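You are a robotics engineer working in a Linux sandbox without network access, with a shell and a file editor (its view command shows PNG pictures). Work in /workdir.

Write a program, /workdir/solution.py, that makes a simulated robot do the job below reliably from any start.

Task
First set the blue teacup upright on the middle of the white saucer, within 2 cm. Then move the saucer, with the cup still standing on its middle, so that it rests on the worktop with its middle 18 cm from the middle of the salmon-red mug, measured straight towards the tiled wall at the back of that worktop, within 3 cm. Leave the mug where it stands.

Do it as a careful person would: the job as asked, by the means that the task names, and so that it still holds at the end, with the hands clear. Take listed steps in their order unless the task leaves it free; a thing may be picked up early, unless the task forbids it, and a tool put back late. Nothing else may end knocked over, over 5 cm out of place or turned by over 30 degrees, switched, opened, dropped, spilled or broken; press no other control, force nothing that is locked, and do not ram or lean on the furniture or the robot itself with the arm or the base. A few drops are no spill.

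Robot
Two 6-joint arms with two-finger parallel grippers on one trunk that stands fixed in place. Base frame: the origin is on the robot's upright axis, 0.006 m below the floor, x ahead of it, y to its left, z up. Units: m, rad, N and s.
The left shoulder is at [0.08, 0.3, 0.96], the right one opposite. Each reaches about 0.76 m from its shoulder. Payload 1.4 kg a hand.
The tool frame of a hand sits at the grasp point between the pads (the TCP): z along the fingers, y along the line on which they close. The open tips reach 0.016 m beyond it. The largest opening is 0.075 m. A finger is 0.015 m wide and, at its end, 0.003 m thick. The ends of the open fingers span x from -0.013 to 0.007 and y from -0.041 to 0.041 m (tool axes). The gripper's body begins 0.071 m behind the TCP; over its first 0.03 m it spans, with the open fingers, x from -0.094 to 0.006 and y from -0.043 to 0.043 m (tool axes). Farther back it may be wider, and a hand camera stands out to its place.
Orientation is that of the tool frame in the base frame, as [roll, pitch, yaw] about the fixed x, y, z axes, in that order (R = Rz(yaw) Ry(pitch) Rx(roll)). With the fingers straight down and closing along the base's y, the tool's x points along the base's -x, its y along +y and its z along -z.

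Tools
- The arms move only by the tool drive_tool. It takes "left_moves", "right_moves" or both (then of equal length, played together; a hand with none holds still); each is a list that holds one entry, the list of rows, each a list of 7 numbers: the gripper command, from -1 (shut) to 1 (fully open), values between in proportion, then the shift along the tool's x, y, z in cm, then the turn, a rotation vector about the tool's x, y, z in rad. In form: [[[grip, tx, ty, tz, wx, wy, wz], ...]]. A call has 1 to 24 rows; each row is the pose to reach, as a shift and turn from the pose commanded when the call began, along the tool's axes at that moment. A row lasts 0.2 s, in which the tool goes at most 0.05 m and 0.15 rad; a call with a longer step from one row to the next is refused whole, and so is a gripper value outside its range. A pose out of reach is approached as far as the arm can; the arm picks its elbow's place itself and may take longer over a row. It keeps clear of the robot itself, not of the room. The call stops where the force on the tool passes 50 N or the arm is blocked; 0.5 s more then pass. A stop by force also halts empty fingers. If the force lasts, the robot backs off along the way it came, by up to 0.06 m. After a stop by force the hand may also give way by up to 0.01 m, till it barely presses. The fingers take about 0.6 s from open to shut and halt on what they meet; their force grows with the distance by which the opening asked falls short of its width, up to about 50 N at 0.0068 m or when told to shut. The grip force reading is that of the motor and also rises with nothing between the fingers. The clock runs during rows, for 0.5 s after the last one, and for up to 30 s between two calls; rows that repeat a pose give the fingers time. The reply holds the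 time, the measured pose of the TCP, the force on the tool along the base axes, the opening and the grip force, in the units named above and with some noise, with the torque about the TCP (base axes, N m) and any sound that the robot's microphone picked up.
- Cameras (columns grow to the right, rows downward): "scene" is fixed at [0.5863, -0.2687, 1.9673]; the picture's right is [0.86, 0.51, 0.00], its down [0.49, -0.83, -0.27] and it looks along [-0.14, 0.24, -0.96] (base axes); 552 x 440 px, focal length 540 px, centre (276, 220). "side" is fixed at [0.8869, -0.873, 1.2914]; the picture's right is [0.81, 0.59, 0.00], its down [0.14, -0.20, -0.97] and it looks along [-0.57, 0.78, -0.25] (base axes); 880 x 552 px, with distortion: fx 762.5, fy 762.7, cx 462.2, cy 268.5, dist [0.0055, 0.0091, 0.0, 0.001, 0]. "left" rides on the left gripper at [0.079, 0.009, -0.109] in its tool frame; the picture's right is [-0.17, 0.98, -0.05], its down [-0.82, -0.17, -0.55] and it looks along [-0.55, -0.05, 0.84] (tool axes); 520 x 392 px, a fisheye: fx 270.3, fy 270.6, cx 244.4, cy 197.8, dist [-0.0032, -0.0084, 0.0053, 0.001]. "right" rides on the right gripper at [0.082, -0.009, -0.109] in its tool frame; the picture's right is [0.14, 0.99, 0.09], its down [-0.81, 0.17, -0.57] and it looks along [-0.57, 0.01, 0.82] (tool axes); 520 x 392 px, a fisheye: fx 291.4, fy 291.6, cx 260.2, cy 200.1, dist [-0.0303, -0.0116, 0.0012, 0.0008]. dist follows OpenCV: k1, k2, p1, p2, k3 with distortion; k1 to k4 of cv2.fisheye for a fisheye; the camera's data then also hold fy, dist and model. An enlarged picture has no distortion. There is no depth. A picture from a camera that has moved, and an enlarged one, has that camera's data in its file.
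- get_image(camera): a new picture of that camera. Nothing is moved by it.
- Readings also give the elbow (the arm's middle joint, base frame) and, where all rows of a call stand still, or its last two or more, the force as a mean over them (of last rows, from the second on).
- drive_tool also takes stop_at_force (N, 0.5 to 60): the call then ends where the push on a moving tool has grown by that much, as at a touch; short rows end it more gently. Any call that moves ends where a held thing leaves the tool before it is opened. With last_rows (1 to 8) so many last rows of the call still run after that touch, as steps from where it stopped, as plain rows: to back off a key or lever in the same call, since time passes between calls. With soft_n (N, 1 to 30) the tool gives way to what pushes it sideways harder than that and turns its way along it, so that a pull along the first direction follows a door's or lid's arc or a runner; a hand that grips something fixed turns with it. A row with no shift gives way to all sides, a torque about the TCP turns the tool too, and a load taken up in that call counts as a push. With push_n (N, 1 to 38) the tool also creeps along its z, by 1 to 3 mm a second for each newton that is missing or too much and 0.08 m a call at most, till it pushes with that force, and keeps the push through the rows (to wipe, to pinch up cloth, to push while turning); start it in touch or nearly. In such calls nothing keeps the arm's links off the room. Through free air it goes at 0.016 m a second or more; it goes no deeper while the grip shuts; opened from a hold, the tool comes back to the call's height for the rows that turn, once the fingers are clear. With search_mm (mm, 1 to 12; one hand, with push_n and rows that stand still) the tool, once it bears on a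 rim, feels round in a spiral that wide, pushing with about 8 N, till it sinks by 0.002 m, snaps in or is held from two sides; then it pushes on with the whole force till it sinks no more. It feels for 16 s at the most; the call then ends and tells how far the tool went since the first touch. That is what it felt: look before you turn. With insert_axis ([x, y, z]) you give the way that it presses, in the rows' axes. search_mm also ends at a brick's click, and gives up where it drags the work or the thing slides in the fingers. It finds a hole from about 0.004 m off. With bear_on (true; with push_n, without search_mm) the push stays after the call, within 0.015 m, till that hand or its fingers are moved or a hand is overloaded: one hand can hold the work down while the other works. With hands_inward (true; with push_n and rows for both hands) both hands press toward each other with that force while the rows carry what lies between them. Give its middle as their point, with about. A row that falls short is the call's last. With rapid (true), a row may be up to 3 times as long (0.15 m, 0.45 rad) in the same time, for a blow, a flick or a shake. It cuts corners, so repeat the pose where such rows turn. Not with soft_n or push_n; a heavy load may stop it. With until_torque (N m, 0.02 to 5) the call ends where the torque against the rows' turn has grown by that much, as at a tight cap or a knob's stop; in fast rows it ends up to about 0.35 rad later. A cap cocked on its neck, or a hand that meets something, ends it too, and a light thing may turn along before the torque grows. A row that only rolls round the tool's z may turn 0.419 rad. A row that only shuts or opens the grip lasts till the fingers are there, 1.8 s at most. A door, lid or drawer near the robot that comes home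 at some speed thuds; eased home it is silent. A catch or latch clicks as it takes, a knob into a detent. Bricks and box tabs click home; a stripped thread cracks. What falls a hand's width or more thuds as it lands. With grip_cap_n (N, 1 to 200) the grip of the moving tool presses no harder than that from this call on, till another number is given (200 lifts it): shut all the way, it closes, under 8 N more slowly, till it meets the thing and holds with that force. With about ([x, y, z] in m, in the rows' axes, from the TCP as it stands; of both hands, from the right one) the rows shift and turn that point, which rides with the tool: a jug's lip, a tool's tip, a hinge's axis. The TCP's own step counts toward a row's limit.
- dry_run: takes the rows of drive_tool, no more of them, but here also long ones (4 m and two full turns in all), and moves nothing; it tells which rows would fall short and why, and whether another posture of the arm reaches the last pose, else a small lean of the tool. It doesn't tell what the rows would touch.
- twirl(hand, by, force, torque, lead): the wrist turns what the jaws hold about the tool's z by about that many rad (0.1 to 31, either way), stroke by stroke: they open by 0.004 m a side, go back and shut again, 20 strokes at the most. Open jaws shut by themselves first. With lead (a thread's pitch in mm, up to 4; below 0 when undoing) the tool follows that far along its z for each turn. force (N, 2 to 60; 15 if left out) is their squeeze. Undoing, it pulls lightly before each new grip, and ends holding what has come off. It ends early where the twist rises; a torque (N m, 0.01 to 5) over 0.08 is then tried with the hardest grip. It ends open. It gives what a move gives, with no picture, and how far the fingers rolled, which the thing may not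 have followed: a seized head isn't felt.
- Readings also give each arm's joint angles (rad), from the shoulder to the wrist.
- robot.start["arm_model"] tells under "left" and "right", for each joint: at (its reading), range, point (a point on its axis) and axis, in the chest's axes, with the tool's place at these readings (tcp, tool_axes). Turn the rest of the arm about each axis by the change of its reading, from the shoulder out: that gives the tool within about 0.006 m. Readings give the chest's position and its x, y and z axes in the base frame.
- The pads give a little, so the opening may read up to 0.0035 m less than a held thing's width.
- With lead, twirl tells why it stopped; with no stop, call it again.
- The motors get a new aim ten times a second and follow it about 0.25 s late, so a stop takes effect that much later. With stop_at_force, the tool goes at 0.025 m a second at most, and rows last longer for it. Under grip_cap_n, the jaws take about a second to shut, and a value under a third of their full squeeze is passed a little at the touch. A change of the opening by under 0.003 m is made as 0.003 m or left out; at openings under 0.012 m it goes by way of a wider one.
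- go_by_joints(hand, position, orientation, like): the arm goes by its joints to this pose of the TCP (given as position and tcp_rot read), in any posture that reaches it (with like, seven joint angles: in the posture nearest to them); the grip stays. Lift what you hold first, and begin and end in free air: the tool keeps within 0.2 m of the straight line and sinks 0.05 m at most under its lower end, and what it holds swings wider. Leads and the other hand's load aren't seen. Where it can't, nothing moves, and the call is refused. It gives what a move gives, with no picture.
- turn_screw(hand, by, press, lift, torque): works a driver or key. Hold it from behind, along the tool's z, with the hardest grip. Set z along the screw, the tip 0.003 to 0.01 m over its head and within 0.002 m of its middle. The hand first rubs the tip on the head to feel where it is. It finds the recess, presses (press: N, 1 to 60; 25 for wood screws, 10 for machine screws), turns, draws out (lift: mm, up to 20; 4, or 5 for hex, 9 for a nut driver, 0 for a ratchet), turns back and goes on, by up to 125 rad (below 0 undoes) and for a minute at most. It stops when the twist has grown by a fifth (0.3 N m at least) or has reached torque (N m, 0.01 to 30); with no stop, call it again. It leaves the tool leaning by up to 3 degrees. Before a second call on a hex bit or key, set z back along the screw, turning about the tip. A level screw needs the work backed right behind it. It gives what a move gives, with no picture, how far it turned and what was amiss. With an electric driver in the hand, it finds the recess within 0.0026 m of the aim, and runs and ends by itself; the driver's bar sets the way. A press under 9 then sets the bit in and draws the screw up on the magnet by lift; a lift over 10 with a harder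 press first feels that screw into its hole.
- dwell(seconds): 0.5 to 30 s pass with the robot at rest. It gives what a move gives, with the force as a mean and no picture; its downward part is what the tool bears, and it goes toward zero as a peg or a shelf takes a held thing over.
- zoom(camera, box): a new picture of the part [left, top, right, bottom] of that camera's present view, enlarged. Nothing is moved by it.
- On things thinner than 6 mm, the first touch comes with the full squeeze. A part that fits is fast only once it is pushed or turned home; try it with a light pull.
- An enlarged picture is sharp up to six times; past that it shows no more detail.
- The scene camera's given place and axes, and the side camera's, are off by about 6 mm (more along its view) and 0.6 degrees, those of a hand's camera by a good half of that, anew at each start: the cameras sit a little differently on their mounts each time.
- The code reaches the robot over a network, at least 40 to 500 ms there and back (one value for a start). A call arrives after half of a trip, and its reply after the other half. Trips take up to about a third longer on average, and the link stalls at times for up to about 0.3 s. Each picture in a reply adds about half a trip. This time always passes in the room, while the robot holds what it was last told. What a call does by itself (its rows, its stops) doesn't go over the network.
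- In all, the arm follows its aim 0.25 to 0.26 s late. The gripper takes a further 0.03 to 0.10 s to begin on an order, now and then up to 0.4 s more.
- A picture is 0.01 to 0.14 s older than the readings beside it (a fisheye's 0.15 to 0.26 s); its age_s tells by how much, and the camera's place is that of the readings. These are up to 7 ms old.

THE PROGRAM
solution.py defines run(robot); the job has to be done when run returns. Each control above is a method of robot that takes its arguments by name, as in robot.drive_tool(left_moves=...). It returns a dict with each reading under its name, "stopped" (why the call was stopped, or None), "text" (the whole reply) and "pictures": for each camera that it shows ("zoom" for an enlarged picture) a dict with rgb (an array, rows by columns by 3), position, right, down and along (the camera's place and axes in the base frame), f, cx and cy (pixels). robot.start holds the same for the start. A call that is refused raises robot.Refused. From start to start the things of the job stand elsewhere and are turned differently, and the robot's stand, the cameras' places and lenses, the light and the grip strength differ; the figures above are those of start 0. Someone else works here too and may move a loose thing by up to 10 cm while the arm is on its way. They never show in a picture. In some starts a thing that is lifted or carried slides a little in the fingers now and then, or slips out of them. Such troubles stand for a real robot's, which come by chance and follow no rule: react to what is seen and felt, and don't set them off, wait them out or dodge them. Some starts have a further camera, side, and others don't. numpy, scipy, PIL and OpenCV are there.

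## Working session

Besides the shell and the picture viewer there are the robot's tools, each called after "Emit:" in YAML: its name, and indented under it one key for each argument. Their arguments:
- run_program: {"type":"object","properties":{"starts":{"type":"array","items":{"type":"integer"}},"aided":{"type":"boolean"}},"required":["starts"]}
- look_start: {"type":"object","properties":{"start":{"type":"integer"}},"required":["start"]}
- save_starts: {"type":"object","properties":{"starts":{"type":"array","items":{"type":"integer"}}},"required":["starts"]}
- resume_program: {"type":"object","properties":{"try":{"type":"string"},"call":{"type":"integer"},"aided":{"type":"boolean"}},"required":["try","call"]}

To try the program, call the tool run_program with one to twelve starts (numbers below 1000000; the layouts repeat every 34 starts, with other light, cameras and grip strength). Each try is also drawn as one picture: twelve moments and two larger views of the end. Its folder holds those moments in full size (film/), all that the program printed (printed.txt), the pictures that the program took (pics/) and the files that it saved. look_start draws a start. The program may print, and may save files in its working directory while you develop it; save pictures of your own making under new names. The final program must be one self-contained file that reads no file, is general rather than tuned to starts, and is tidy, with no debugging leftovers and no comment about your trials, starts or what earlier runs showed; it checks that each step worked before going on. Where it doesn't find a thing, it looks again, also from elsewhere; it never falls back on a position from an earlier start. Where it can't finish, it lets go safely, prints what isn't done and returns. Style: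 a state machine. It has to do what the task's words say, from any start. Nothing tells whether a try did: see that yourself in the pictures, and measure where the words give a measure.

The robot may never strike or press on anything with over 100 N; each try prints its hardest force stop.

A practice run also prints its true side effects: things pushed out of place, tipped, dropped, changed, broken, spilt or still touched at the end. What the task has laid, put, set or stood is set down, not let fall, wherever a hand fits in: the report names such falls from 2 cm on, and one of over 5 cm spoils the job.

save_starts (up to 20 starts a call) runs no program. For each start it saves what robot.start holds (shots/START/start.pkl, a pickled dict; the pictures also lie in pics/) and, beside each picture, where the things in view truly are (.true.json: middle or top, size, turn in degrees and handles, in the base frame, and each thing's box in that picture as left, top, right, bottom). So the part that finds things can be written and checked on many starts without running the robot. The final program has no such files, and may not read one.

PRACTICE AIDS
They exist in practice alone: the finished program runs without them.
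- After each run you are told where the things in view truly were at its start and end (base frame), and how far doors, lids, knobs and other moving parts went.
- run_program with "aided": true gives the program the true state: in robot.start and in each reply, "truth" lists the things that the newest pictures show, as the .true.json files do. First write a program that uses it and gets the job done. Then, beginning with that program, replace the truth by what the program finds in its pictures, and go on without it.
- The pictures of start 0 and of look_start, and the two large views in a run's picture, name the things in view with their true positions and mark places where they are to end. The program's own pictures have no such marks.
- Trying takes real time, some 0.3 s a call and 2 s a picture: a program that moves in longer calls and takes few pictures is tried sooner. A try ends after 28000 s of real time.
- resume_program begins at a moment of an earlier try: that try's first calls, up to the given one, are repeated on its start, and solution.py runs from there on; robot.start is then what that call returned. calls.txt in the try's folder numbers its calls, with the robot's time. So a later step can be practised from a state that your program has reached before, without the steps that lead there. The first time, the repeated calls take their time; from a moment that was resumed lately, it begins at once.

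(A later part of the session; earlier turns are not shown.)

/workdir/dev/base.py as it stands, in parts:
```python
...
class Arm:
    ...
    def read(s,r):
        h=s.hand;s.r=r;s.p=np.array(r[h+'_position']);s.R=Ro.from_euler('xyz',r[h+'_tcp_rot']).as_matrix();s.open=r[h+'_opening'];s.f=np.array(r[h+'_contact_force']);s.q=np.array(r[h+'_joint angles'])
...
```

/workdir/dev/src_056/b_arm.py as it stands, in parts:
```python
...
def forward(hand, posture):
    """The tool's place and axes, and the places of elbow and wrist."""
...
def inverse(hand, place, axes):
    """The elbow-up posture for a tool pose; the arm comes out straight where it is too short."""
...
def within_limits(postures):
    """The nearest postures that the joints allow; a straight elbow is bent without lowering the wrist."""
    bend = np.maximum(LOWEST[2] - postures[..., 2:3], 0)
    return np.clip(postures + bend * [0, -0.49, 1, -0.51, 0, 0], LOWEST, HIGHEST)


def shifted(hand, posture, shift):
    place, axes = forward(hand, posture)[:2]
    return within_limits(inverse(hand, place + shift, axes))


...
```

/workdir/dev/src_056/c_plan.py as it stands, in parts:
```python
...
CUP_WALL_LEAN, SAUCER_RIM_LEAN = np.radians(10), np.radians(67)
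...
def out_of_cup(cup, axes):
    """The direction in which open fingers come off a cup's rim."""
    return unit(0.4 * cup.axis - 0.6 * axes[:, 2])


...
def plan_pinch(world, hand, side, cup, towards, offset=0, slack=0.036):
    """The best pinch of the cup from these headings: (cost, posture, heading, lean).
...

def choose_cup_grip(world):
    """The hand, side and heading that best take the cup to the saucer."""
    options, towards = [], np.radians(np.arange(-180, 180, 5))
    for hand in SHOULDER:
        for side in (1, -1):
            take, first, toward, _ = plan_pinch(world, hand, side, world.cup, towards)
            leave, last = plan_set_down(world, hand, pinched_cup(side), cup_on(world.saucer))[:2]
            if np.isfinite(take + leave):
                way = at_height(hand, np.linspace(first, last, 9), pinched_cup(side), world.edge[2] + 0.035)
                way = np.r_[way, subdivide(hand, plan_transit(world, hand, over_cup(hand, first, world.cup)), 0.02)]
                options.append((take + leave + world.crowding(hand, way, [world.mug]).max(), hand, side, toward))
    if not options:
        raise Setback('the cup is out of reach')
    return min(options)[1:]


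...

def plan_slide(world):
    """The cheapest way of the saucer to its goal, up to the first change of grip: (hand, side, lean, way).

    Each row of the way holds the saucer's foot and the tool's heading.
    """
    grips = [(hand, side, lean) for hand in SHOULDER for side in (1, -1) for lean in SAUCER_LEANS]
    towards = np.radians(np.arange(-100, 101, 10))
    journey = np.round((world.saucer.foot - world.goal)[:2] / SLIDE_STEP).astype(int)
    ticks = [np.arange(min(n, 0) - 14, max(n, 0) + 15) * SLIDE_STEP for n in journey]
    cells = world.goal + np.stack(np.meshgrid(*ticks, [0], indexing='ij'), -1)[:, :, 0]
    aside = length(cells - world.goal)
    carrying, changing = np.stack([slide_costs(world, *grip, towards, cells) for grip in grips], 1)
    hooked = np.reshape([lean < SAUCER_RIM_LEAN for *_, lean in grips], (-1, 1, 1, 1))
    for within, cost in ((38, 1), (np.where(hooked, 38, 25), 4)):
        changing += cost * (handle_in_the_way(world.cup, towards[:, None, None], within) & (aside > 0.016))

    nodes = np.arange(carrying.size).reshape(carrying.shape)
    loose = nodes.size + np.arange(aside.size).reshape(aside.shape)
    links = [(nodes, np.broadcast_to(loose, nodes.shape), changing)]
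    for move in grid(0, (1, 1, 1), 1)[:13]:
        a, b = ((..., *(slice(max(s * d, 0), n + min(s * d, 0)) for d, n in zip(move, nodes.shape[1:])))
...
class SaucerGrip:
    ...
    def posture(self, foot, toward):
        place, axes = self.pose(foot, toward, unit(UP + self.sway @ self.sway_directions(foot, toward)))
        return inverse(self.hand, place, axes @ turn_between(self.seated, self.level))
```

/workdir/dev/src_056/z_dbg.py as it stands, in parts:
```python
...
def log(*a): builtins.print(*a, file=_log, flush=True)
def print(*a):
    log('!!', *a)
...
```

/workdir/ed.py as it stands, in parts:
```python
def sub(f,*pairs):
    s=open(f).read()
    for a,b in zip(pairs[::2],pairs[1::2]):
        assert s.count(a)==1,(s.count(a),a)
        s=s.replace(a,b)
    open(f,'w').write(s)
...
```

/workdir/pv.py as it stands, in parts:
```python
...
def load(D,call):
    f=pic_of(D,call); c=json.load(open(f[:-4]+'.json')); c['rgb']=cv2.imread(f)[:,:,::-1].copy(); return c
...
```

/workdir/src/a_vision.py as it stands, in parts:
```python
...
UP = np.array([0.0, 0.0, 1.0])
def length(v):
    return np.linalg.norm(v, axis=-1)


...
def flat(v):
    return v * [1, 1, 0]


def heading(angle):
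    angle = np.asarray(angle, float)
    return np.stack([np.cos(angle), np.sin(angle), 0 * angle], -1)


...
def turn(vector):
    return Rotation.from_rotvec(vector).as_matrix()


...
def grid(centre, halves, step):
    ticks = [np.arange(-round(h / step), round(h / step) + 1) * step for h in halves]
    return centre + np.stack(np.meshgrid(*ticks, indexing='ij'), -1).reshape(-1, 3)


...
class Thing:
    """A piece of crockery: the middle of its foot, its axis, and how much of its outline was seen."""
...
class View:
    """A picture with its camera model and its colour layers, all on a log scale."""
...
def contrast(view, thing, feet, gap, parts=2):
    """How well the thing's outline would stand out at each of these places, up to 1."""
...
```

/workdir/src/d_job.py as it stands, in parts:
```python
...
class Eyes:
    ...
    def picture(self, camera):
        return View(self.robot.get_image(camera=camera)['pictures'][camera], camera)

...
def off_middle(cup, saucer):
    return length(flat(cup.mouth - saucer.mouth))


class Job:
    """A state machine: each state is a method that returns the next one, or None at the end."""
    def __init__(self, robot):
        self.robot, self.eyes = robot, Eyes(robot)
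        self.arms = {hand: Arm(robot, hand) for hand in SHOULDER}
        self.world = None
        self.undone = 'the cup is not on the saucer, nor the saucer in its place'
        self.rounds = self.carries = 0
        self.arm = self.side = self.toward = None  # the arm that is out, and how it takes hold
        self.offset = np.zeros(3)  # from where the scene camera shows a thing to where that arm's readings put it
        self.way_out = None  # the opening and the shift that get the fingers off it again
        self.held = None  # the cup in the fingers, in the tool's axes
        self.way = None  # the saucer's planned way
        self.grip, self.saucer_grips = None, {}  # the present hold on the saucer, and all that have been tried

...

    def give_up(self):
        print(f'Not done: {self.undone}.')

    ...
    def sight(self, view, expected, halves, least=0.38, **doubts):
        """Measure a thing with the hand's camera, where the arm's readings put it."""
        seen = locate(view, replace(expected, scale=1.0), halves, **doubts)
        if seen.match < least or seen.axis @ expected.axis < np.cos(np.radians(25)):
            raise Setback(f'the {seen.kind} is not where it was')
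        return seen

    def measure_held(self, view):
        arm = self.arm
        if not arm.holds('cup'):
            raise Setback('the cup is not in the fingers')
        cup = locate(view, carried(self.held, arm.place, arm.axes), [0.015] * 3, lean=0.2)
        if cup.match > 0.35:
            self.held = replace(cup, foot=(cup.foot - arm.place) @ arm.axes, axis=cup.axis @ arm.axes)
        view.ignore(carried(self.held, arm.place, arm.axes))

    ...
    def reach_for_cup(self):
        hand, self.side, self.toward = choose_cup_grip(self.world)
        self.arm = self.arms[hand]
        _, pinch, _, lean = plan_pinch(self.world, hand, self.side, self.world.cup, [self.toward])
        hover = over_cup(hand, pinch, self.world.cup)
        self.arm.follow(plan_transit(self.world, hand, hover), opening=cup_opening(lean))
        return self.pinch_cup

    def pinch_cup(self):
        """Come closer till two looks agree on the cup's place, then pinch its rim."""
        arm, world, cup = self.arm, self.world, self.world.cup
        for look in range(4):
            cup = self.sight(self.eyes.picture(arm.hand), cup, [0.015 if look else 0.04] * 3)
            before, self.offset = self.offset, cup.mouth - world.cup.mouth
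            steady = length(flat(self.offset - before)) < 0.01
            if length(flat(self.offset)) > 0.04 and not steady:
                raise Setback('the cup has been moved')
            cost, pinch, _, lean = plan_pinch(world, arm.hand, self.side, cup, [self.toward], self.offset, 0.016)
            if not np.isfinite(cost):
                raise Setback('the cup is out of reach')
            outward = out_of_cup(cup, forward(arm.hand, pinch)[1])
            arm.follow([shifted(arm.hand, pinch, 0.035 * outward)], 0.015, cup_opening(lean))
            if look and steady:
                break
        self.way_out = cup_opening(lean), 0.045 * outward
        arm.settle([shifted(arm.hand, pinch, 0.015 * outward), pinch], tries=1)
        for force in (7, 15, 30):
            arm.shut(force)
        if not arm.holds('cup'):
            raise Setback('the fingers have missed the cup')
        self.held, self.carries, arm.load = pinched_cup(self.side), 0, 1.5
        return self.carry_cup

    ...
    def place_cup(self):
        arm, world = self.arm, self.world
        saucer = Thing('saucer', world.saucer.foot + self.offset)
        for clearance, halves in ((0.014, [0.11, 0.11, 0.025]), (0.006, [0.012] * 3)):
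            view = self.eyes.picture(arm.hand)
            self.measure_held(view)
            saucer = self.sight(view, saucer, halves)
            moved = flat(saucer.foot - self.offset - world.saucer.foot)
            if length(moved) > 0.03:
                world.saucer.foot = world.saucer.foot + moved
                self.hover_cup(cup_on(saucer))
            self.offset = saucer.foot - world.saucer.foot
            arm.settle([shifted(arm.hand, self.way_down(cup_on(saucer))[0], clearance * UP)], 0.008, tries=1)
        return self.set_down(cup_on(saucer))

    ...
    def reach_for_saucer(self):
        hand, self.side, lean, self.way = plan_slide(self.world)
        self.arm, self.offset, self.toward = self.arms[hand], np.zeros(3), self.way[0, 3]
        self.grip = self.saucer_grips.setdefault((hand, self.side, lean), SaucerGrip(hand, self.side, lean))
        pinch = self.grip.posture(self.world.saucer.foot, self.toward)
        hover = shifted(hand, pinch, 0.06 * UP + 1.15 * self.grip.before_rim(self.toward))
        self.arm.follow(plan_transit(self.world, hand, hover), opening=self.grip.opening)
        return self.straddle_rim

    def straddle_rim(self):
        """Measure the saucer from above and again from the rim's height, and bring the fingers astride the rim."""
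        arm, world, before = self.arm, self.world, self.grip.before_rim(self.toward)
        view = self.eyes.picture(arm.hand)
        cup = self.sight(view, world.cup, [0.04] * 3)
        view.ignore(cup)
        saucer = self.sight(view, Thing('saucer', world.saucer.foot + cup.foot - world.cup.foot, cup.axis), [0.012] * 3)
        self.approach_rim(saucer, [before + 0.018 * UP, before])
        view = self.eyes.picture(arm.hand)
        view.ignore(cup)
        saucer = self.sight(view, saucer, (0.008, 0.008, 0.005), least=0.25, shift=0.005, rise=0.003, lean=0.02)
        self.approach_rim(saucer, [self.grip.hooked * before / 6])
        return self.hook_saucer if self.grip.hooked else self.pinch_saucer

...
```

```bash
cd /workdir; awk '/== reach_for_cup/{p=1} /== withdraw/{p=0} p' runs/059_start272/log.txt | grep -v "== reach\|== let_go\|TEXT\|shut15" | cut -c1-135 | head -110
```

```text
  13 go [ 536 -135 1064] err[-1  3 -2] b21 e0.27 L0.0 o0.0291 T[ 549 -130  948]y-64t8 S[ 482 -124  938]y-29t25
== pinch_cup call 13 t=66.8 ('right', -1, 10, 0)
  14 fit cup [ 542 -129  919] ax[ 6. -5.] s1.000 m0.88
  15 go [ 539 -131 1017] err[-1  1 -1] b15 e0.28 L0.0 o0.0291 T[ 549 -130  948]y-64t8 S[ 482 -124  938]y-29t25
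  16 fit cup [ 544 -128  919] ax[ 7. -5.] s1.000 m0.83
  17 go [ 545 -131 1018] err[1 1 0] b16 e0.24 L0.0 o0.0291 T[ 549 -130  948]y-64t8 S[ 482 -124  938]y-29t25
  18 go [ 511 -135  979] err[3 1 3] b9 e0.58 L0.0 o0.0291 T[ 532 -134  950]y-61t10 S[ 469 -126  938]y-28t25
  19 shut7 [ 510 -134  978] o0.0 T[ 535 -133  948]y-63t8 S[ 468 -126  938]y-29t25
  21 shut30 [ 510 -134  978] o0.0 T[ 535 -133  948]y-63t8 S[ 468 -126  938]y-29t25
!! pinch_cup: the fingers have missed the cup
  22 go [ 512 -134  978] err[2 1 0] b9 e0.58 L0.0 o0.0302 T[ 526 -138  948]y-67t8 S[ 461 -125  938]y-33t25
  23 go [ 542 -131 1022] err[-1  1 -5] b16 e0.26 L0.0 o0.0302 T[ 526 -138  948]y-67t8 S[ 461 -125  938]y-33t25
  35 go [ 533 -140 1075] err[-1  1 -5] b23 e0.32 L0.0 o0.0302 T[ 526 -138  948]y-67t8 S[ 461 -125  938]y-33t25
== pinch_cup call 35 t=103.8 ('right', -1, 10, 0)
  36 fit cup [ 518 -135  920] ax[ 7. -5.] s1.000 m0.94
  37 go [ 516 -139 1015] err[ 0  0 -2] b12 e0.44 L0.0 o0.0302 T[ 526 -138  948]y-67t8 S[ 461 -125  938]y-33t25
  38 fit cup [ 521 -135  919] ax[ 6. -5.] s1.000 m0.81
  39 go [ 510 -142 1012] err[-1 -1 -2] b11 e0.48 L0.0 o0.0302 T[ 526 -138  948]y-67t8 S[ 461 -125  938]y-33t25
  40 go [ 486 -145  975] err[ 1 -2 -1] b7 e0.71 L0.0 o0.0302 T[ 526 -138  948]y-67t8 S[ 461 -125  938]y-33t25
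  41 shut7 [ 485 -145  977] o0.0059 T[ 524 -141  948]y-71t8 S[ 459 -124  938]y-36t25
  43 shut30 [ 485 -145  977] o0.0055 T[ 524 -141  948]y-71t8 S[ 459 -124  938]y-36t25
== carry_cup call 43 t=116.8 
  44 go [ 475 -148 1005] err[-3 -1 -6] b9 e0.77 L1.5 o0.0055 T[ 515 -143  977]y-71t8 S[ 452 -120  925]y-36t0
  45 go [ 476 -147 1009] err[-1 -1 -1] b9 e0.76 L3.0 o0.0055 T[ 517 -142  982]y-71t8 S[ 452 -120  925]y-36t0
  46 fit cup [ 515 -137  952] ax[ 2. -8.] s1.000 m0.71
  47 go [ 413 -142 1005] err[-3 -1 -2] b11 e1.14 L3.0 o0.0055 T[ 451 -125  984]y-49t4 S[ 452 -120  925]y-36t0
  48 go [ 405 -144 1006] err[-3 -1 -1] b11 e1.18 L3.0 o0.0055 T[ 444 -128  985]y-49t4 S[ 452 -120  925]y-36t0
  49 fit cup [ 445 -126  952] ax[-3. -1.] s1.000 m0.68
  50 go [ 476 -139 1007] err[-1  2  0] b11 e0.73 L3.0 o0.0055 T[ 513 -120  987]y-49t5 S[ 452 -120  925]y-36t0
  51 go [ 477 -137 1009] err[2 2 2] b12 e0.73 L3.0 o0.0146 T[ 549 -123  946]y-65t51 S[ 441 -116  925]y-38t0
  52 go [ 481 -134 1014] err[4 3 5] b14 e0.72 L3.0 o0.0205 T[ 554 -122  944]y-72t58 S[ 441 -116  925]y-38t0
!! place_cup: let fall at 0.06 0
  53 go [ 481 -134 1014] err[0 0 0] b13 e0.72 L0.0 o0.0295 T[ 554 -122  944]y-72t58 S[ 441 -116  925]y-38t0
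  54 go [ 513 -129 1064] err[ 0  2 -2] b21 e0.28 L0.0 o0.0295 T[ 554 -122  944]y-72t58 S[ 441 -116  925]y-38t0
  67 go [ 545 -156 1061] err[ 0  0 -4] b24 e0.29 L0.0 o0.0503 T[ 554 -122  944]y-72t58 S[ 441 -116  925]y-38t0
== pinch_cup call 67 t=155.7 ('right', -1, 15, 0)
  68 fit cup [ 522 -122  942] ax[60. -2.] s1.000 m0.86
  69 go [ 548 -136 1025] err[-1  0  2] b20 e0.27 L0.0 o0.0503 T[ 554 -122  944]y-72t58 S[ 441 -116  925]y-38t0
  70 fit cup [ 524 -120  938] ax[60. -2.] s1.000 m0.85
  71 go [ 548 -134 1018] err[ 0  0 -2] b19 e0.26 L0.0 o0.0503 T[ 554 -122  944]y-72t58 S[ 441 -116  925]y-38t0
  72 go [ 538 -128  990] err[ 0 -1 -3] b17 e0.45 L0.0 o0.0503 T[ 554 -122  944]y-72t58 S[ 441 -116  925]y-38t0
  73 shut7 [ 536 -128  994] o0.0302 T[ 551 -122  946]y-69t50 S[ 441 -116  925]y-38t0
  75 shut30 [ 528 -133  985] o0.0044 T[ 568 -127  949]y-53t9 S[ 441 -116  925]y-38t0
== carry_cup call 75 t=168.7 
  76 go [ 523 -134  999] err[ 2  0 -6] b16 e0.55 L1.5 o0.0044 T[ 564 -128  964]y-53t9 S[ 441 -116  925]y-38t0
  77 go [ 521 -132 1006] err[0 2 1] b17 e0.57 L2.8 o0.0044 T[ 563 -126  972]y-53t10 S[ 441 -116  925]y-38t0
  78 fit cup [ 564 -119  943] ax[ -1. -10.] s1.000 m0.72
!! carry_cup: stopped in row 8 (right hand): the held thing left the tool; the commanded pose is now the measured one
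  80 go [ 452 -106 1025] err[0 0 0] b17 e1.06 L0.0 o0.05 T[500 -96 947]y-58t6 S[ 431 -114  938]y-47t25
  81 go [ 465 -115 1065] err[-1  0 -2] b17 e0.76 L0.0 o0.05 T[500 -96 947]y-58t6 S[ 431 -114  938]y-47t25
  92 go [ 510  -98 1081] err[-3  1 -2] b23 e0.32 L0.0 o0.0291 T[500 -96 947]y-58t6 S[ 431 -114  938]y-47t25
== pinch_cup call 92 t=200.0 ('right', -1, 20, 0)
  93 fit cup [493 -98 918] ax[ 6. -1.] s1.000 m0.94
  94 go [ 491 -100 1011] err[-1 -1 -4] b10 e0.48 L0.0 o0.0291 T[500 -96 947]y-58t6 S[ 431 -114  938]y-47t25
  95 fit cup [495 -97 918] ax[ 6. -2.] s1.000 m0.80
  96 go [ 489 -100 1012] err[ 0  0 -2] b10 e0.49 L0.0 o0.0291 T[500 -96 947]y-58t6 S[ 431 -114  938]y-47t25
  97 go [ 459 -106  980] err[-1  1  5] b5 e0.72 L0.0 o0.0291 T[ 497 -101  955]y-63t28 S[ 431 -114  938]y-46t25
  98 go [ 460 -108  973] err[ 0 -1 -3] b4 e0.74 L-1.4 o0.0291 T[ 501 -113  945]y-92t53 S[ 428 -116  937]y-44t23
  99 shut7 [ 460 -109  966] o0.0 T[ 501 -113  945]y-92t53 S[ 428 -116  937]y-44t23
  101 shut30 [ 460 -109  966] o0.0 T[ 501 -113  945]y-92t53 S[ 428 -116  937]y-44t23
!! pinch_cup: the fingers have missed the cup
  102 go [ 460 -109  967] err[0 0 1] b4 e0.74 L0.0 o0.0287 T[ 501 -113  945]y-92t52 S[ 428 -116  937]y-45t23
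  103 go [ 505  -97 1012] err[ 1  0 -4] b12 e0.39 L0.0 o0.0287 T[527 -94 946]y-103t0 S[ 418 -113  925]y-46t0
  110 go [ 518 -101 1068] err[ 0  1 -2] b22 e0.25 L0.0 o0.0287 T[527 -94 946]y-103t0 S[ 418 -113  925]y-46t0
== pinch_cup call 110 t=231.1 ('right', -1, 20, 0)
  111 fit cup [519 -96 918] ax[3. 1.] s1.000 m0.88
  112 go [ 516  -93 1013] err[ 2  0 -1] b14 e0.31 L0.0 o0.0287 T[527 -94 946]y-103t0 S[ 418 -113  925]y-46t0
  113 fit cup [521 -94 916] ax[2. 1.] s1.000 m0.81
  114 go [ 512  -92 1009] err[ 2  0 -2] b13 e0.34 L0.0 o0.0287 T[527 -94 946]y-103t0 S[ 418 -113  925]y-46t0
  115 go [ 478 -103  976] err[-5 -1  4] b5 e0.64 L0.0 o0.0287 T[518 -99 950]y-103t31 S[ 409 -115  925]y-44t0
  116 go [ 478 -103  971] err[-5 -1 -1] b5 e0.65 L-1.2 o0.0287 T[518 -99 949]y-102t36 S[ 408 -115  925]y-44t0
  117 shut7 [ 482 -102  965] o0.0 T[ 518 -100  948]y-101t42 S[ 407 -115  925]y-45t0
  119 shut30 [ 482 -102  965] o0.0 T[ 518 -100  948]y-101t42 S[ 407 -115  925]y-45t0
!! pinch_cup: the fingers have missed the cup
  120 go [ 483 -102  965] err[1 0 0] b5 e0.65 L0.0 o0.0291 T[ 516 -104  946]y-101t48 S[ 398 -115  925]y-47t0
  121 go [ 523  -89 1013] err[ 1 -1 -6] b15 e0.29 L0.0 o0.0293 T[548 -93 946]y-129t0 S[ 398 -115  925]y-47t0
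  129 go [ 527  -90 1066] err[ 1  1 -4] b21 e0.26 L0.0 o0.0293 T[548 -93 946]y-129t0 S[ 398 -115  925]y-47t0
== pinch_cup call 129 t=263.6 ('right', -1, 5, 0)
  130 fit cup [539 -91 919] ax[ 3. -1.] s1.000 m0.84
  131 go [ 532  -79 1013] err[ 1 -1 -4] b15 e0.25 L0.0 o0.0293 T[548 -93 946]y-129t0 S[ 398 -115  925]y-47t0
  132 fit cup [541 -92 916] ax[3. 1.] s1.000 m0.79
  133 go [ 532  -76 1011] err[ 1  0 -4] b15 e0.26 L0.0 o0.0293 T[548 -93 946]y-129t0 S[ 398 -115  925]y-47t0
  134 go [500 -89 978] err[-2  0  7] b7 e0.57 L0.0 o0.0293 T[548 -87 946]y-118t0 S[ 398 -115  925]y-47t0
  135 go [501 -91 967] err[-1 -2 -5] b6 e0.57 L-1.5 o0.0293 T[548 -87 946]y-118t0 S[ 398 -115  925]y-47t0
  136 shut7 [503 -90 965] o0.0065 T[546 -90 947]y-121t5 S[ 398 -115  925]y-47t0
  138 shut30 [504 -90 966] o0.0059 T[546 -91 947]y-123t4 S[ 398 -115  925]y-47t0
== carry_cup call 138 t=277.4 
  139 go [494 -93 993] err[-4 -1 -8] b9 e0.62 L1.5 o0.0059 T[536 -94 975]y-123t6 S[ 398 -115  925]y-47t0
  140 go [ 498  -92 1003] err[0 1 1] b11 e0.61 L3.4 o0.0059 T[541 -93 985]y-123t8 S[ 398 -115  925]y-47t0
  141 fit cup [540 -89 955] ax[-4. -5.] s1.000 m0.66
!! carry_cup: stopped in row 6 (right hand): the held thing left the tool; the commanded pose is now the measured one
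  143 go [ 444 -106 1009] err[0 0 0] b13 e0.97 L0.0 o0.03 T[504 -82 946]y-101t0 S[ 386 -118  925]y-47t0
  144 go [ 439 -107 1052] err[-2 -1 -3] b13 e0.74 L0.0 o0.03 T[504 -82 946]y-101t0 S[ 386 -118  925]y-47t0
  151 go [ 506  -82 1082] err[-2  1  1] b23 e0.27 L0.0 o0.03 T[504 -82 946]y-101t0 S[ 386 -118  925]y-47t0
== pinch_cup call 151 t=301.4 ('right', -1, 20, 0)
  152 fit cup [497 -84 919] ax[3. 1.] s1.000 m0.85
  153 go [ 472  -89 1011] err[ 1 -1 -1] b8 e0.55 L0.0 o0.03 T[504 -82 946]y-101t0 S[ 386 -118  925]y-47t0
  154 fit cup [497 -81 918] ax[3. 0.] s1.000 m0.80
  155 go [ 468  -87 1008] err[ 0  0 -2] b8 e0.57 L0.0 o0.03 T[504 -82 946]y-101t0 S[ 386 -118  925]y-47t0
  156 go [458 -90 971] err[ 0 -1 -2] b5 e0.79 L0.0 o0.03 T[504 -82 946]y-101t0 S[ 386 -118  925]y-47t0
  157 shut7 [460 -90 972] o0.0057 T[500 -82 947]y-99t0 S[ 386 -118  925]y-47t0
  159 shut30 [460 -90 972] o0.0053 T[500 -82 947]y-99t0 S[ 386 -118  925]y-47t0
== carry_cup call 159 t=313.9 
  160 go [ 451  -94 1001] err[-2 -1 -3] b9 e0.85 L1.5 o0.0047 T[484 -76 950]y-85t14 S[ 386 -118  925]y-47t0
  161 fit cup [472 -75 922] ax[16. -1.] s1.000 m0.75
!! carry_cup: stopped in row 12 (right hand): the held thing left the tool; the commanded pose is now the measured one
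  163 go [ 347 -143 1027] err[0 0 0] b31 e1.73 L0.0 o0.0291 T[ 360 -129  953]y-64t0 S[ 378 -122  925]y-45t0
  164 go [ 346 -145 1070] err[ 0 -1 -2] b31 e1.54 L0.0 o0.0291 T[ 360 -129  953]y-64t0 S[ 378 -122  925]y-45t0
  170 go [ 330 -168 1075] err[ 0 -1 -1] b9 e1.21 L0.0 o0.0291 T[ 360 -129  953]y-64t0 S[ 378 -122  925]y-45t0
== pinch_cup call 170 t=336.4 ('right', 1, 35, 0)
```

```bash
cd /workdir; sed -n '/== pinch_cup call 170/,+12p' runs/059_start272/log.txt | cut -c1-135; grep -A1 "== pinch_cup" runs/059_start272/log.txt | grep fit | tail -4; grep -n "shifted(" src/*.py | cut -c1-150; sed -n 40,46p src/a_vision.py; python pv.py 600 059:272:196 059:272:192 2>&1 | tail -1 || true; sed -n 190,198p runs/059_start272/calls.txt
```

```text
== pinch_cup call 170 t=336.4 ('right', 1, 35, 0)
  171 fit cup [ 370 -176  983] ax[ 2. -2.] s1.000 m0.73
!! pinch_cup: the cup has been moved
== withdraw call 171 t=336.4 
  172 go [ 258 -217 1065] err[1 0 4] b30 e1.81 L0.0 o0.0291 T[ 360 -129  953]y-64t0 S[ 378 -122  925]y-45t0
== survey call 173 t=340.7 
  174 search saucer [(1.28, [376, -132]), (0.88, [924, -120]), (0.68, [740, 268])]
  175 fit saucer [ 378 -131  935] ax[0. 0.] s1.000 m0.94
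  175 fit saucer [ 378 -131  935] ax[0. 0.] s1.000 m0.94
  175 fit cup [ 361 -139  941] ax[-0.  0.] s1.013 m0.99
  175 search mug [(1.4, [468, 0]), (1.31, [464, 0]), (1.0, [516, 156])]
  176 fit mug [470   2 935] ax[0. 0.] s0.973 m0.82
  176 fit mug [470   2 935] ax[0. 0.] s0.971 m0.80
  321 fit cup [ 371 -174  983] ax[ 2. -2.] s1.000 m0.75
  330 fit cup [ 371 -176  984] ax[ 2. -2.] s1.000 m0.76
  337 fit cup [ 370 -175  982] ax[ 2. -2.] s1.000 m0.75
  346 fit cup [ 370 -176  984] ax[ 1. -2.] s1.000 m0.75
src/b_arm.py:65:def shifted(hand, posture, shift):
src/b_arm.py:161:            self.follow([shifted(self.hand, self.posture, share * rise * UP) for share in (0.25, 0.5, 0.75, 1)])
src/c_plan.py:85:    return shifted(hand, pinch, 0.07 * out_of_cup(cup, forward(hand, pinch)[1]) + 0.01 * UP)
src/c_plan.py:175:            above = raised(hand, shifted(hand, target, -back * fingers), rise)
src/d_job.py:247:            arm.follow([shifted(arm.hand, pinch, 0.035 * outward)], 0.015, cup_opening(lean))
src/d_job.py:251:        arm.settle([shifted(arm.hand, pinch, 0.015 * outward), pinch], tries=1)
src/d_job.py:268:        drawn_in = shifted(arm.hand, arm.posture, -0.005 * heading(arm.posture[0]))
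src/d_job.py:292:            arm.settle([shifted(arm.hand, self.way_down(cup_on(saucer))[0], clearance * UP)], 0.008, tries=1)
src/d_job.py:309:        arm.follow([shifted(arm.hand, down, -0.003 * UP)], 0.006)
src/d_job.py:322:        hover = shifted(hand, pinch, 0.06 * UP + 1.15 * self.grip.before_rim(self.toward))
src/d_job.py:344:        self.arm.settle([shifted(self.arm.hand, self.grip.hold, shift) for shift in shifts], tries=1)
src/d_job.py:362:        arm.follow([shifted(arm.hand, grip.hold, -0.007 * UP)], 0.003)
src/d_job.py:416:        arm.follow([shifted(arm.hand, here, shift)], 0.011)
def turn(vector):
    return Rotation.from_rotvec(vector).as_matrix()


def turn_between(a, b):
    normal = np.cross(a, b)
    return turn(unit(normal) * np.arctan2(length(normal), a @ b))
ValueError: 192 is not in list
190 320.3 s drive_tool
191 322.1 s drive_tool
192 324.1 s drive_tool
193 326.5 s drive_tool
194 328.0 s go_by_joints
195 328.3 s get_image
196 328.9 s zoom
197 329.7 s zoom
198 336.4 s drive_tool
```

```bash
cd /workdir && f=$(ls runs/059_start272/pics/*_right.png | tail -1); cp $f v/a.png; echo $f
```

```text
runs/059_start272/pics/406_right.png
```

View /workdir/v/a.png

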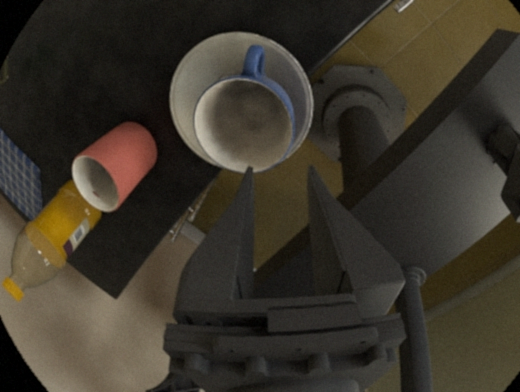

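```bash
cd /workdir && grep -c failed_on src/d_job.py; python - <<'EOF'
from ed import *
sub(B,
"""    place, axes = forward(hand, posture)[:2]
    return within_limits(inverse(hand, place + shift, axes))
""",
"""    \"\"\"The posture with the tool moved by shift; a steep tool leans forward as far as the joints need for that.\"\"\"
    place, axes = forward(hand, posture)[:2]
    leans = np.linspace(0, max(np.radians(50) - np.arcsin(min(length(flat(axes[:, 2])), 1)), 0), 60)
    options = inverse(hand, place + shift, turn(np.outer(leans, heading(posture[0] - np.pi / 2))) @ axes)
    allowed = within_limits(options)
    return allowed[(allowed == options).all(1).argmax()]
""")
sub(C,
"""def choose_cup_grip(world):
    \"\"\"The hand, side and heading that best take the cup to the saucer.\"\"\"
""",
"""def choose_cup_grip(world, failed=()):
    \"\"\"The hand, side and heading that best take the cup to the saucer; grips that have failed cost more.\"\"\"
""",
"""                options.append((take + leave + world.crowding(hand, way, [world.mug]).max(), hand, side, toward))
""",
"""                cost = take + leave + world.crowding(hand, way, [world.mug]).max() + failed.count((hand, side))
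                options.append((cost, hand, side, toward))
""",
"def plan_slide(world):","def plan_slide(world, failed=()):",
"""and the tool's heading.
""","""and the tool's heading. Grips that have failed cost more.
""",
"""    hooked = np.reshape([lean < SAUCER_RIM_LEAN for""",
"""    changing += 0.4 * np.reshape([failed.count(grip) for grip in grips], (-1, 1, 1, 1))
    hooked = np.reshape([lean < SAUCER_RIM_LEAN for""")
sub(D,
"""        self.rounds = self.carries = 0
""",
"""        self.rounds = self.carries = 0
        self.attempts = []  # each grip so far, and where the mouth of the thing to be taken was
""",
"""    def give_up(self):
""",
"""    def failed_on(self, thing):
        \"\"\"The grips that have been tried on a thing without moving it.\"\"\"
        return [grip for grip, mouth in self.attempts if length(mouth - thing.mouth) < 0.008]

    def give_up(self):
""",
"""    def measure_held(self, view):
""",
"""    def sight_cup(self, view):
        \"\"\"A first look at the cup; on the saucer, whose rim may pass for a nearer cup's, both are sought together.\"\"\"
        cup, saucer = self.world.cup, self.world.saucer
        if off_middle(cup, saucer) > 0.045:
            return self.sight(view, cup, [0.04] * 3)
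        shifts = grid(0, [0.04] * 3, 0.005)
        score = sum(contrast(view, thing, thing.foot + shifts, 0.004) for thing in (cup, saucer))
        return self.sight(view, replace(cup, foot=cup.foot + shifts[score.argmax()]), [0.015] * 3)

    def measure_held(self, view):
""",
"""choose_cup_grip(self.world)
""",
"""choose_cup_grip(self.world, self.failed_on(self.world.cup))
        self.attempts.append(((hand, self.side), self.world.cup.mouth))
""",
"""            cup = self.sight(self.eyes.picture(arm.hand), cup, [0.015 if look else 0.04] * 3)
""",
"""            view = self.eyes.picture(arm.hand)
            cup = self.sight(view, cup, [0.015] * 3) if look else self.sight_cup(view)
""",
"""plan_slide(self.world)
""",
"""plan_slide(self.world, self.failed_on(self.world.saucer))
        self.attempts.append(((hand, self.side, lean), self.world.saucer.mouth))
""",
"cup = self.sight(view, world.cup, [0.04] * 3)","cup = self.sight_cup(view)")
EOF
cat > t29.py <<'EOF'
from pv import *
import re,types
for f in 'a_vision b_arm c_plan d_job'.split(): exec(open(f'src/{f}.py').read())
np.set_printoptions(precision=3,suppress=True,linewidth=200)
class Free:
    mug=None
    def crowding(s,h,q,t): return np.zeros(len(q))
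old=lambda h,q,s:within_limits(inverse(h,forward(h,q)[0]+s,forward(h,q)[1]))
for x in np.arange(0.40,0.82,0.03):
    cup=Thing('cup',np.array([x,-0.1,0.918]),handle=heading(-1.5)); _,q,t,l=plan_pinch(Free(),'right',-1,cup,np.radians(np.arange(-180,180,5)))
    p,a=forward('right',q)[:2]; o=out_of_cup(cup,a)
    print(f'x{x:.2f} lean{np.degrees(l):.0f}',[f"{1e3*length(forward('right',f('right',q,d*o))[0]-p-d*o):.0f}" for f in(old,shifted) for d in(.015,.035,.08)],f"lean at 35mm {np.degrees(np.arccos(-forward('right',shifted('right',q,.035*o))[1][2,2])):.0f}")
def case(a):
    D,n,c,s=a; v=View(load(D,n)); J=Job.__new__(Job); J.world=types.SimpleNamespace(cup=Thing('cup',c),saucer=Thing('saucer',s)); r=[]
    for f in(lambda:J.sight(v,J.world.cup,[0.04]*3),lambda:J.sight_cup(v)):
        try: r.append(f())
        except Setback: r.append(Thing('cup',0*UP))
    return D,n,r[0].foot,r[1].foot,r[0].match,r[1].match
A=[]
for f in sorted(glob.glob('runs/0[345]*/log.txt')):
    D=f[:-8]; L=open(f).read().split('\n'); last={}; st=''; calls=open(D+'/calls.txt').read().strip().split('\n')
    k=len(calls)-max([int(m) for m in re.findall(r'^  (\d+) ',open(f).read(),re.M)] or [0])
    for l in L:
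        if l.startswith('=='):
            st=l.split()[1]
            if st in('straddle_rim','pinch_cup') and len(last)==2 and length(flat(last['cup']-last['saucer']))<0.04 and calls[min(int(l.split()[3])+k,len(calls)-1)].endswith('get_image'): A.append((D,int(l.split()[3])+1+k,last['cup'],last['saucer']))
        m=re.match(r' +\d+ fit (cup|saucer) \[(.*?)\]',l)
        if m and st=='survey': last[m[1]]=np.array(m[2].split(),float)/1e3
A=[a for a in A if '059' not in a[0] or a[1]<215]
from multiprocessing import Pool
with Pool(2) as p: R=p.map(case,A)
for r in R:
    if length(r[2]-r[3])>0.004 or r[5]<0.45: print(*r)
print(len(R),'looks; mean match',np.mean([r[4:] for r in R],0))
EOF
OMP_NUM_THREADS=1 python t29.py
```

```text
0
x0.40 lean8 ['0', '0', '0', '0', '0', '0'] lean at 35mm 8
x0.43 lean8 ['0', '0', '0', '0', '0', '0'] lean at 35mm 8
x0.46 lean8 ['0', '0', '5', '0', '0', '0'] lean at 35mm 8
x0.49 lean8 ['0', '0', '25', '0', '0', '0'] lean at 35mm 8
x0.52 lean8 ['0', '0', '49', '0', '0', '0'] lean at 35mm 8
x0.55 lean8 ['6', '24', '23', '0', '0', '0'] lean at 35mm 12
x0.58 lean11 ['5', '6', '11', '0', '0', '0'] lean at 35mm 14
x0.61 lean17 ['0', '7', '21', '0', '0', '0'] lean at 35mm 19
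x0.64 lean23 ['0', '5', '20', '0', '0', '0'] lean at 35mm 24
x0.67 lean29 ['0', '2', '13', '0', '0', '0'] lean at 35mm 30
x0.70 lean35 ['0', '0', '6', '0', '0', '0'] lean at 35mm 35
x0.73 lean42 ['0', '0', '0', '0', '0', '0'] lean at 35mm 42
x0.76 lean49 ['0', '0', '0', '0', '0', '0'] lean at 35mm 49
x0.79 lean57 ['0', '0', '0', '0', '0', '0'] lean at 35mm 57multiprocessing.pool.RemoteTraceback: 
"""
Traceback (most recent call last):
  File "/workdir/t29.py", line 14, in case
    D,n,c,s=a; v=View(load(D,n)); J=Job.__new__(Job); J.world=types.SimpleNamespace(cup=Thing('cup',c),saucer=Thing('saucer',s)); r=[]
                      ~~~~^^^^^
  File "/workdir/pv.py", line 9, in load
    f=pic_of(D,call); c=json.load(open(f[:-4]+'.json')); c['rgb']=cv2.imread(f)[:,:,::-1].copy(); return c
  File "/workdir/pv.py", line 7, in pic_of
    return [f for f in sorted(glob.glob(D+'/pics/*.png')) if '/000_' not in f][k]
           ~~~~~~~~~~~~~~~~~~~~~~~~~~~~~~~~~~~~~~~~~~~~~~~~~~~~~~~~~~~~~~~~~~~^^^
IndexError: list index out of range
"""

The above exception was the direct cause of the following exception:

Traceback (most recent call last):
  File "/workdir/t29.py", line 31, in <module>
    with Pool(2) as p: R=p.map(case,A)
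                         ~~~~~^^^^^^^^
IndexError: list index out of range
```

```bash
cd /workdir && ls && cat mk.sh && wc -l src/*.py && cat dev/h_drop.py
```

```text
__pycache__
brief.py
chk.py
dev
ed.py
kick.py
lib.py
log.txt
mk.sh
mont.py
moves.py
offs.py
pics
pv.py
roll.py
rows.py
runs
sc.py
sheet.py
shots
sl.sh
solution.py
src
start0
summ.py
t1.py
t10.py
t11.py
t12.py
t13.py
t14.py
t15.py
t16.py
t17.py
t18.py
t19.py
t2.py
t20.py
t21.py
t22.py
t23.py
t24.py
t25.py
t26.py
t27.py
t28.py
t29.py
t3.py
t30.py
t4.py
t5.py
t6.py
t7.py
t8.py
t9.py
top.py
v
#!/bin/bash
cd /workdir; cat src/a_vision.py src/b_arm.py src/c_plan.py src/d_job.py > solution.py
if [ "$1" != final ]; then if [ -n "$1" ]; then sed "/^#HOOK/r $1" src/z_dbg.py >> solution.py; else cat src/z_dbg.py >> solution.py; fi; fi
python -m py_compile solution.py && wc -l solution.py
  369 src/a_vision.py
  173 src/b_arm.py
  282 src/c_plan.py
  443 src/d_job.py
   57 src/z_dbg.py
 1324 total
MOST_ROUNDS=30
_drops=[(0.06,0),(0.045,60),(0.075,-70),(0.09,10),(0.065,170),(0.032,-20),(0.08,100)]
_pc=Job.place_cup
def place_cup(s):
    if not _drops: return _pc(s)
    d,a=_drops.pop(0); s.hover_cup(Thing('cup',s.world.saucer.foot+s.offset+d*heading(np.radians(a))))
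    s.arm.follow([s.arm.posture],0.01,0.016); s.arm.follow([s.arm.posture],0.01,0.02)
    raise Setback(f'let fall at {d} {a}')
Job.place_cup=place_cup
_fail=[0]; _ob=Job.observe
def _o(s):
    try: w=_ob(s)
    except Setback:
        _fail[0]+=1
        if _fail[0]>1: s.rounds=99
        raise
    _fail[0]=0; log('!! seen cup',mm(w.cup.foot),f't{np.degrees(w.cup.tilt):.0f} m{w.cup.match:.2f} saucer',mm(w.saucer.foot),f'm{w.saucer.match:.2f} mug m{w.mug.match:.2f}',_tr()); return w
Job.observe=_o
```

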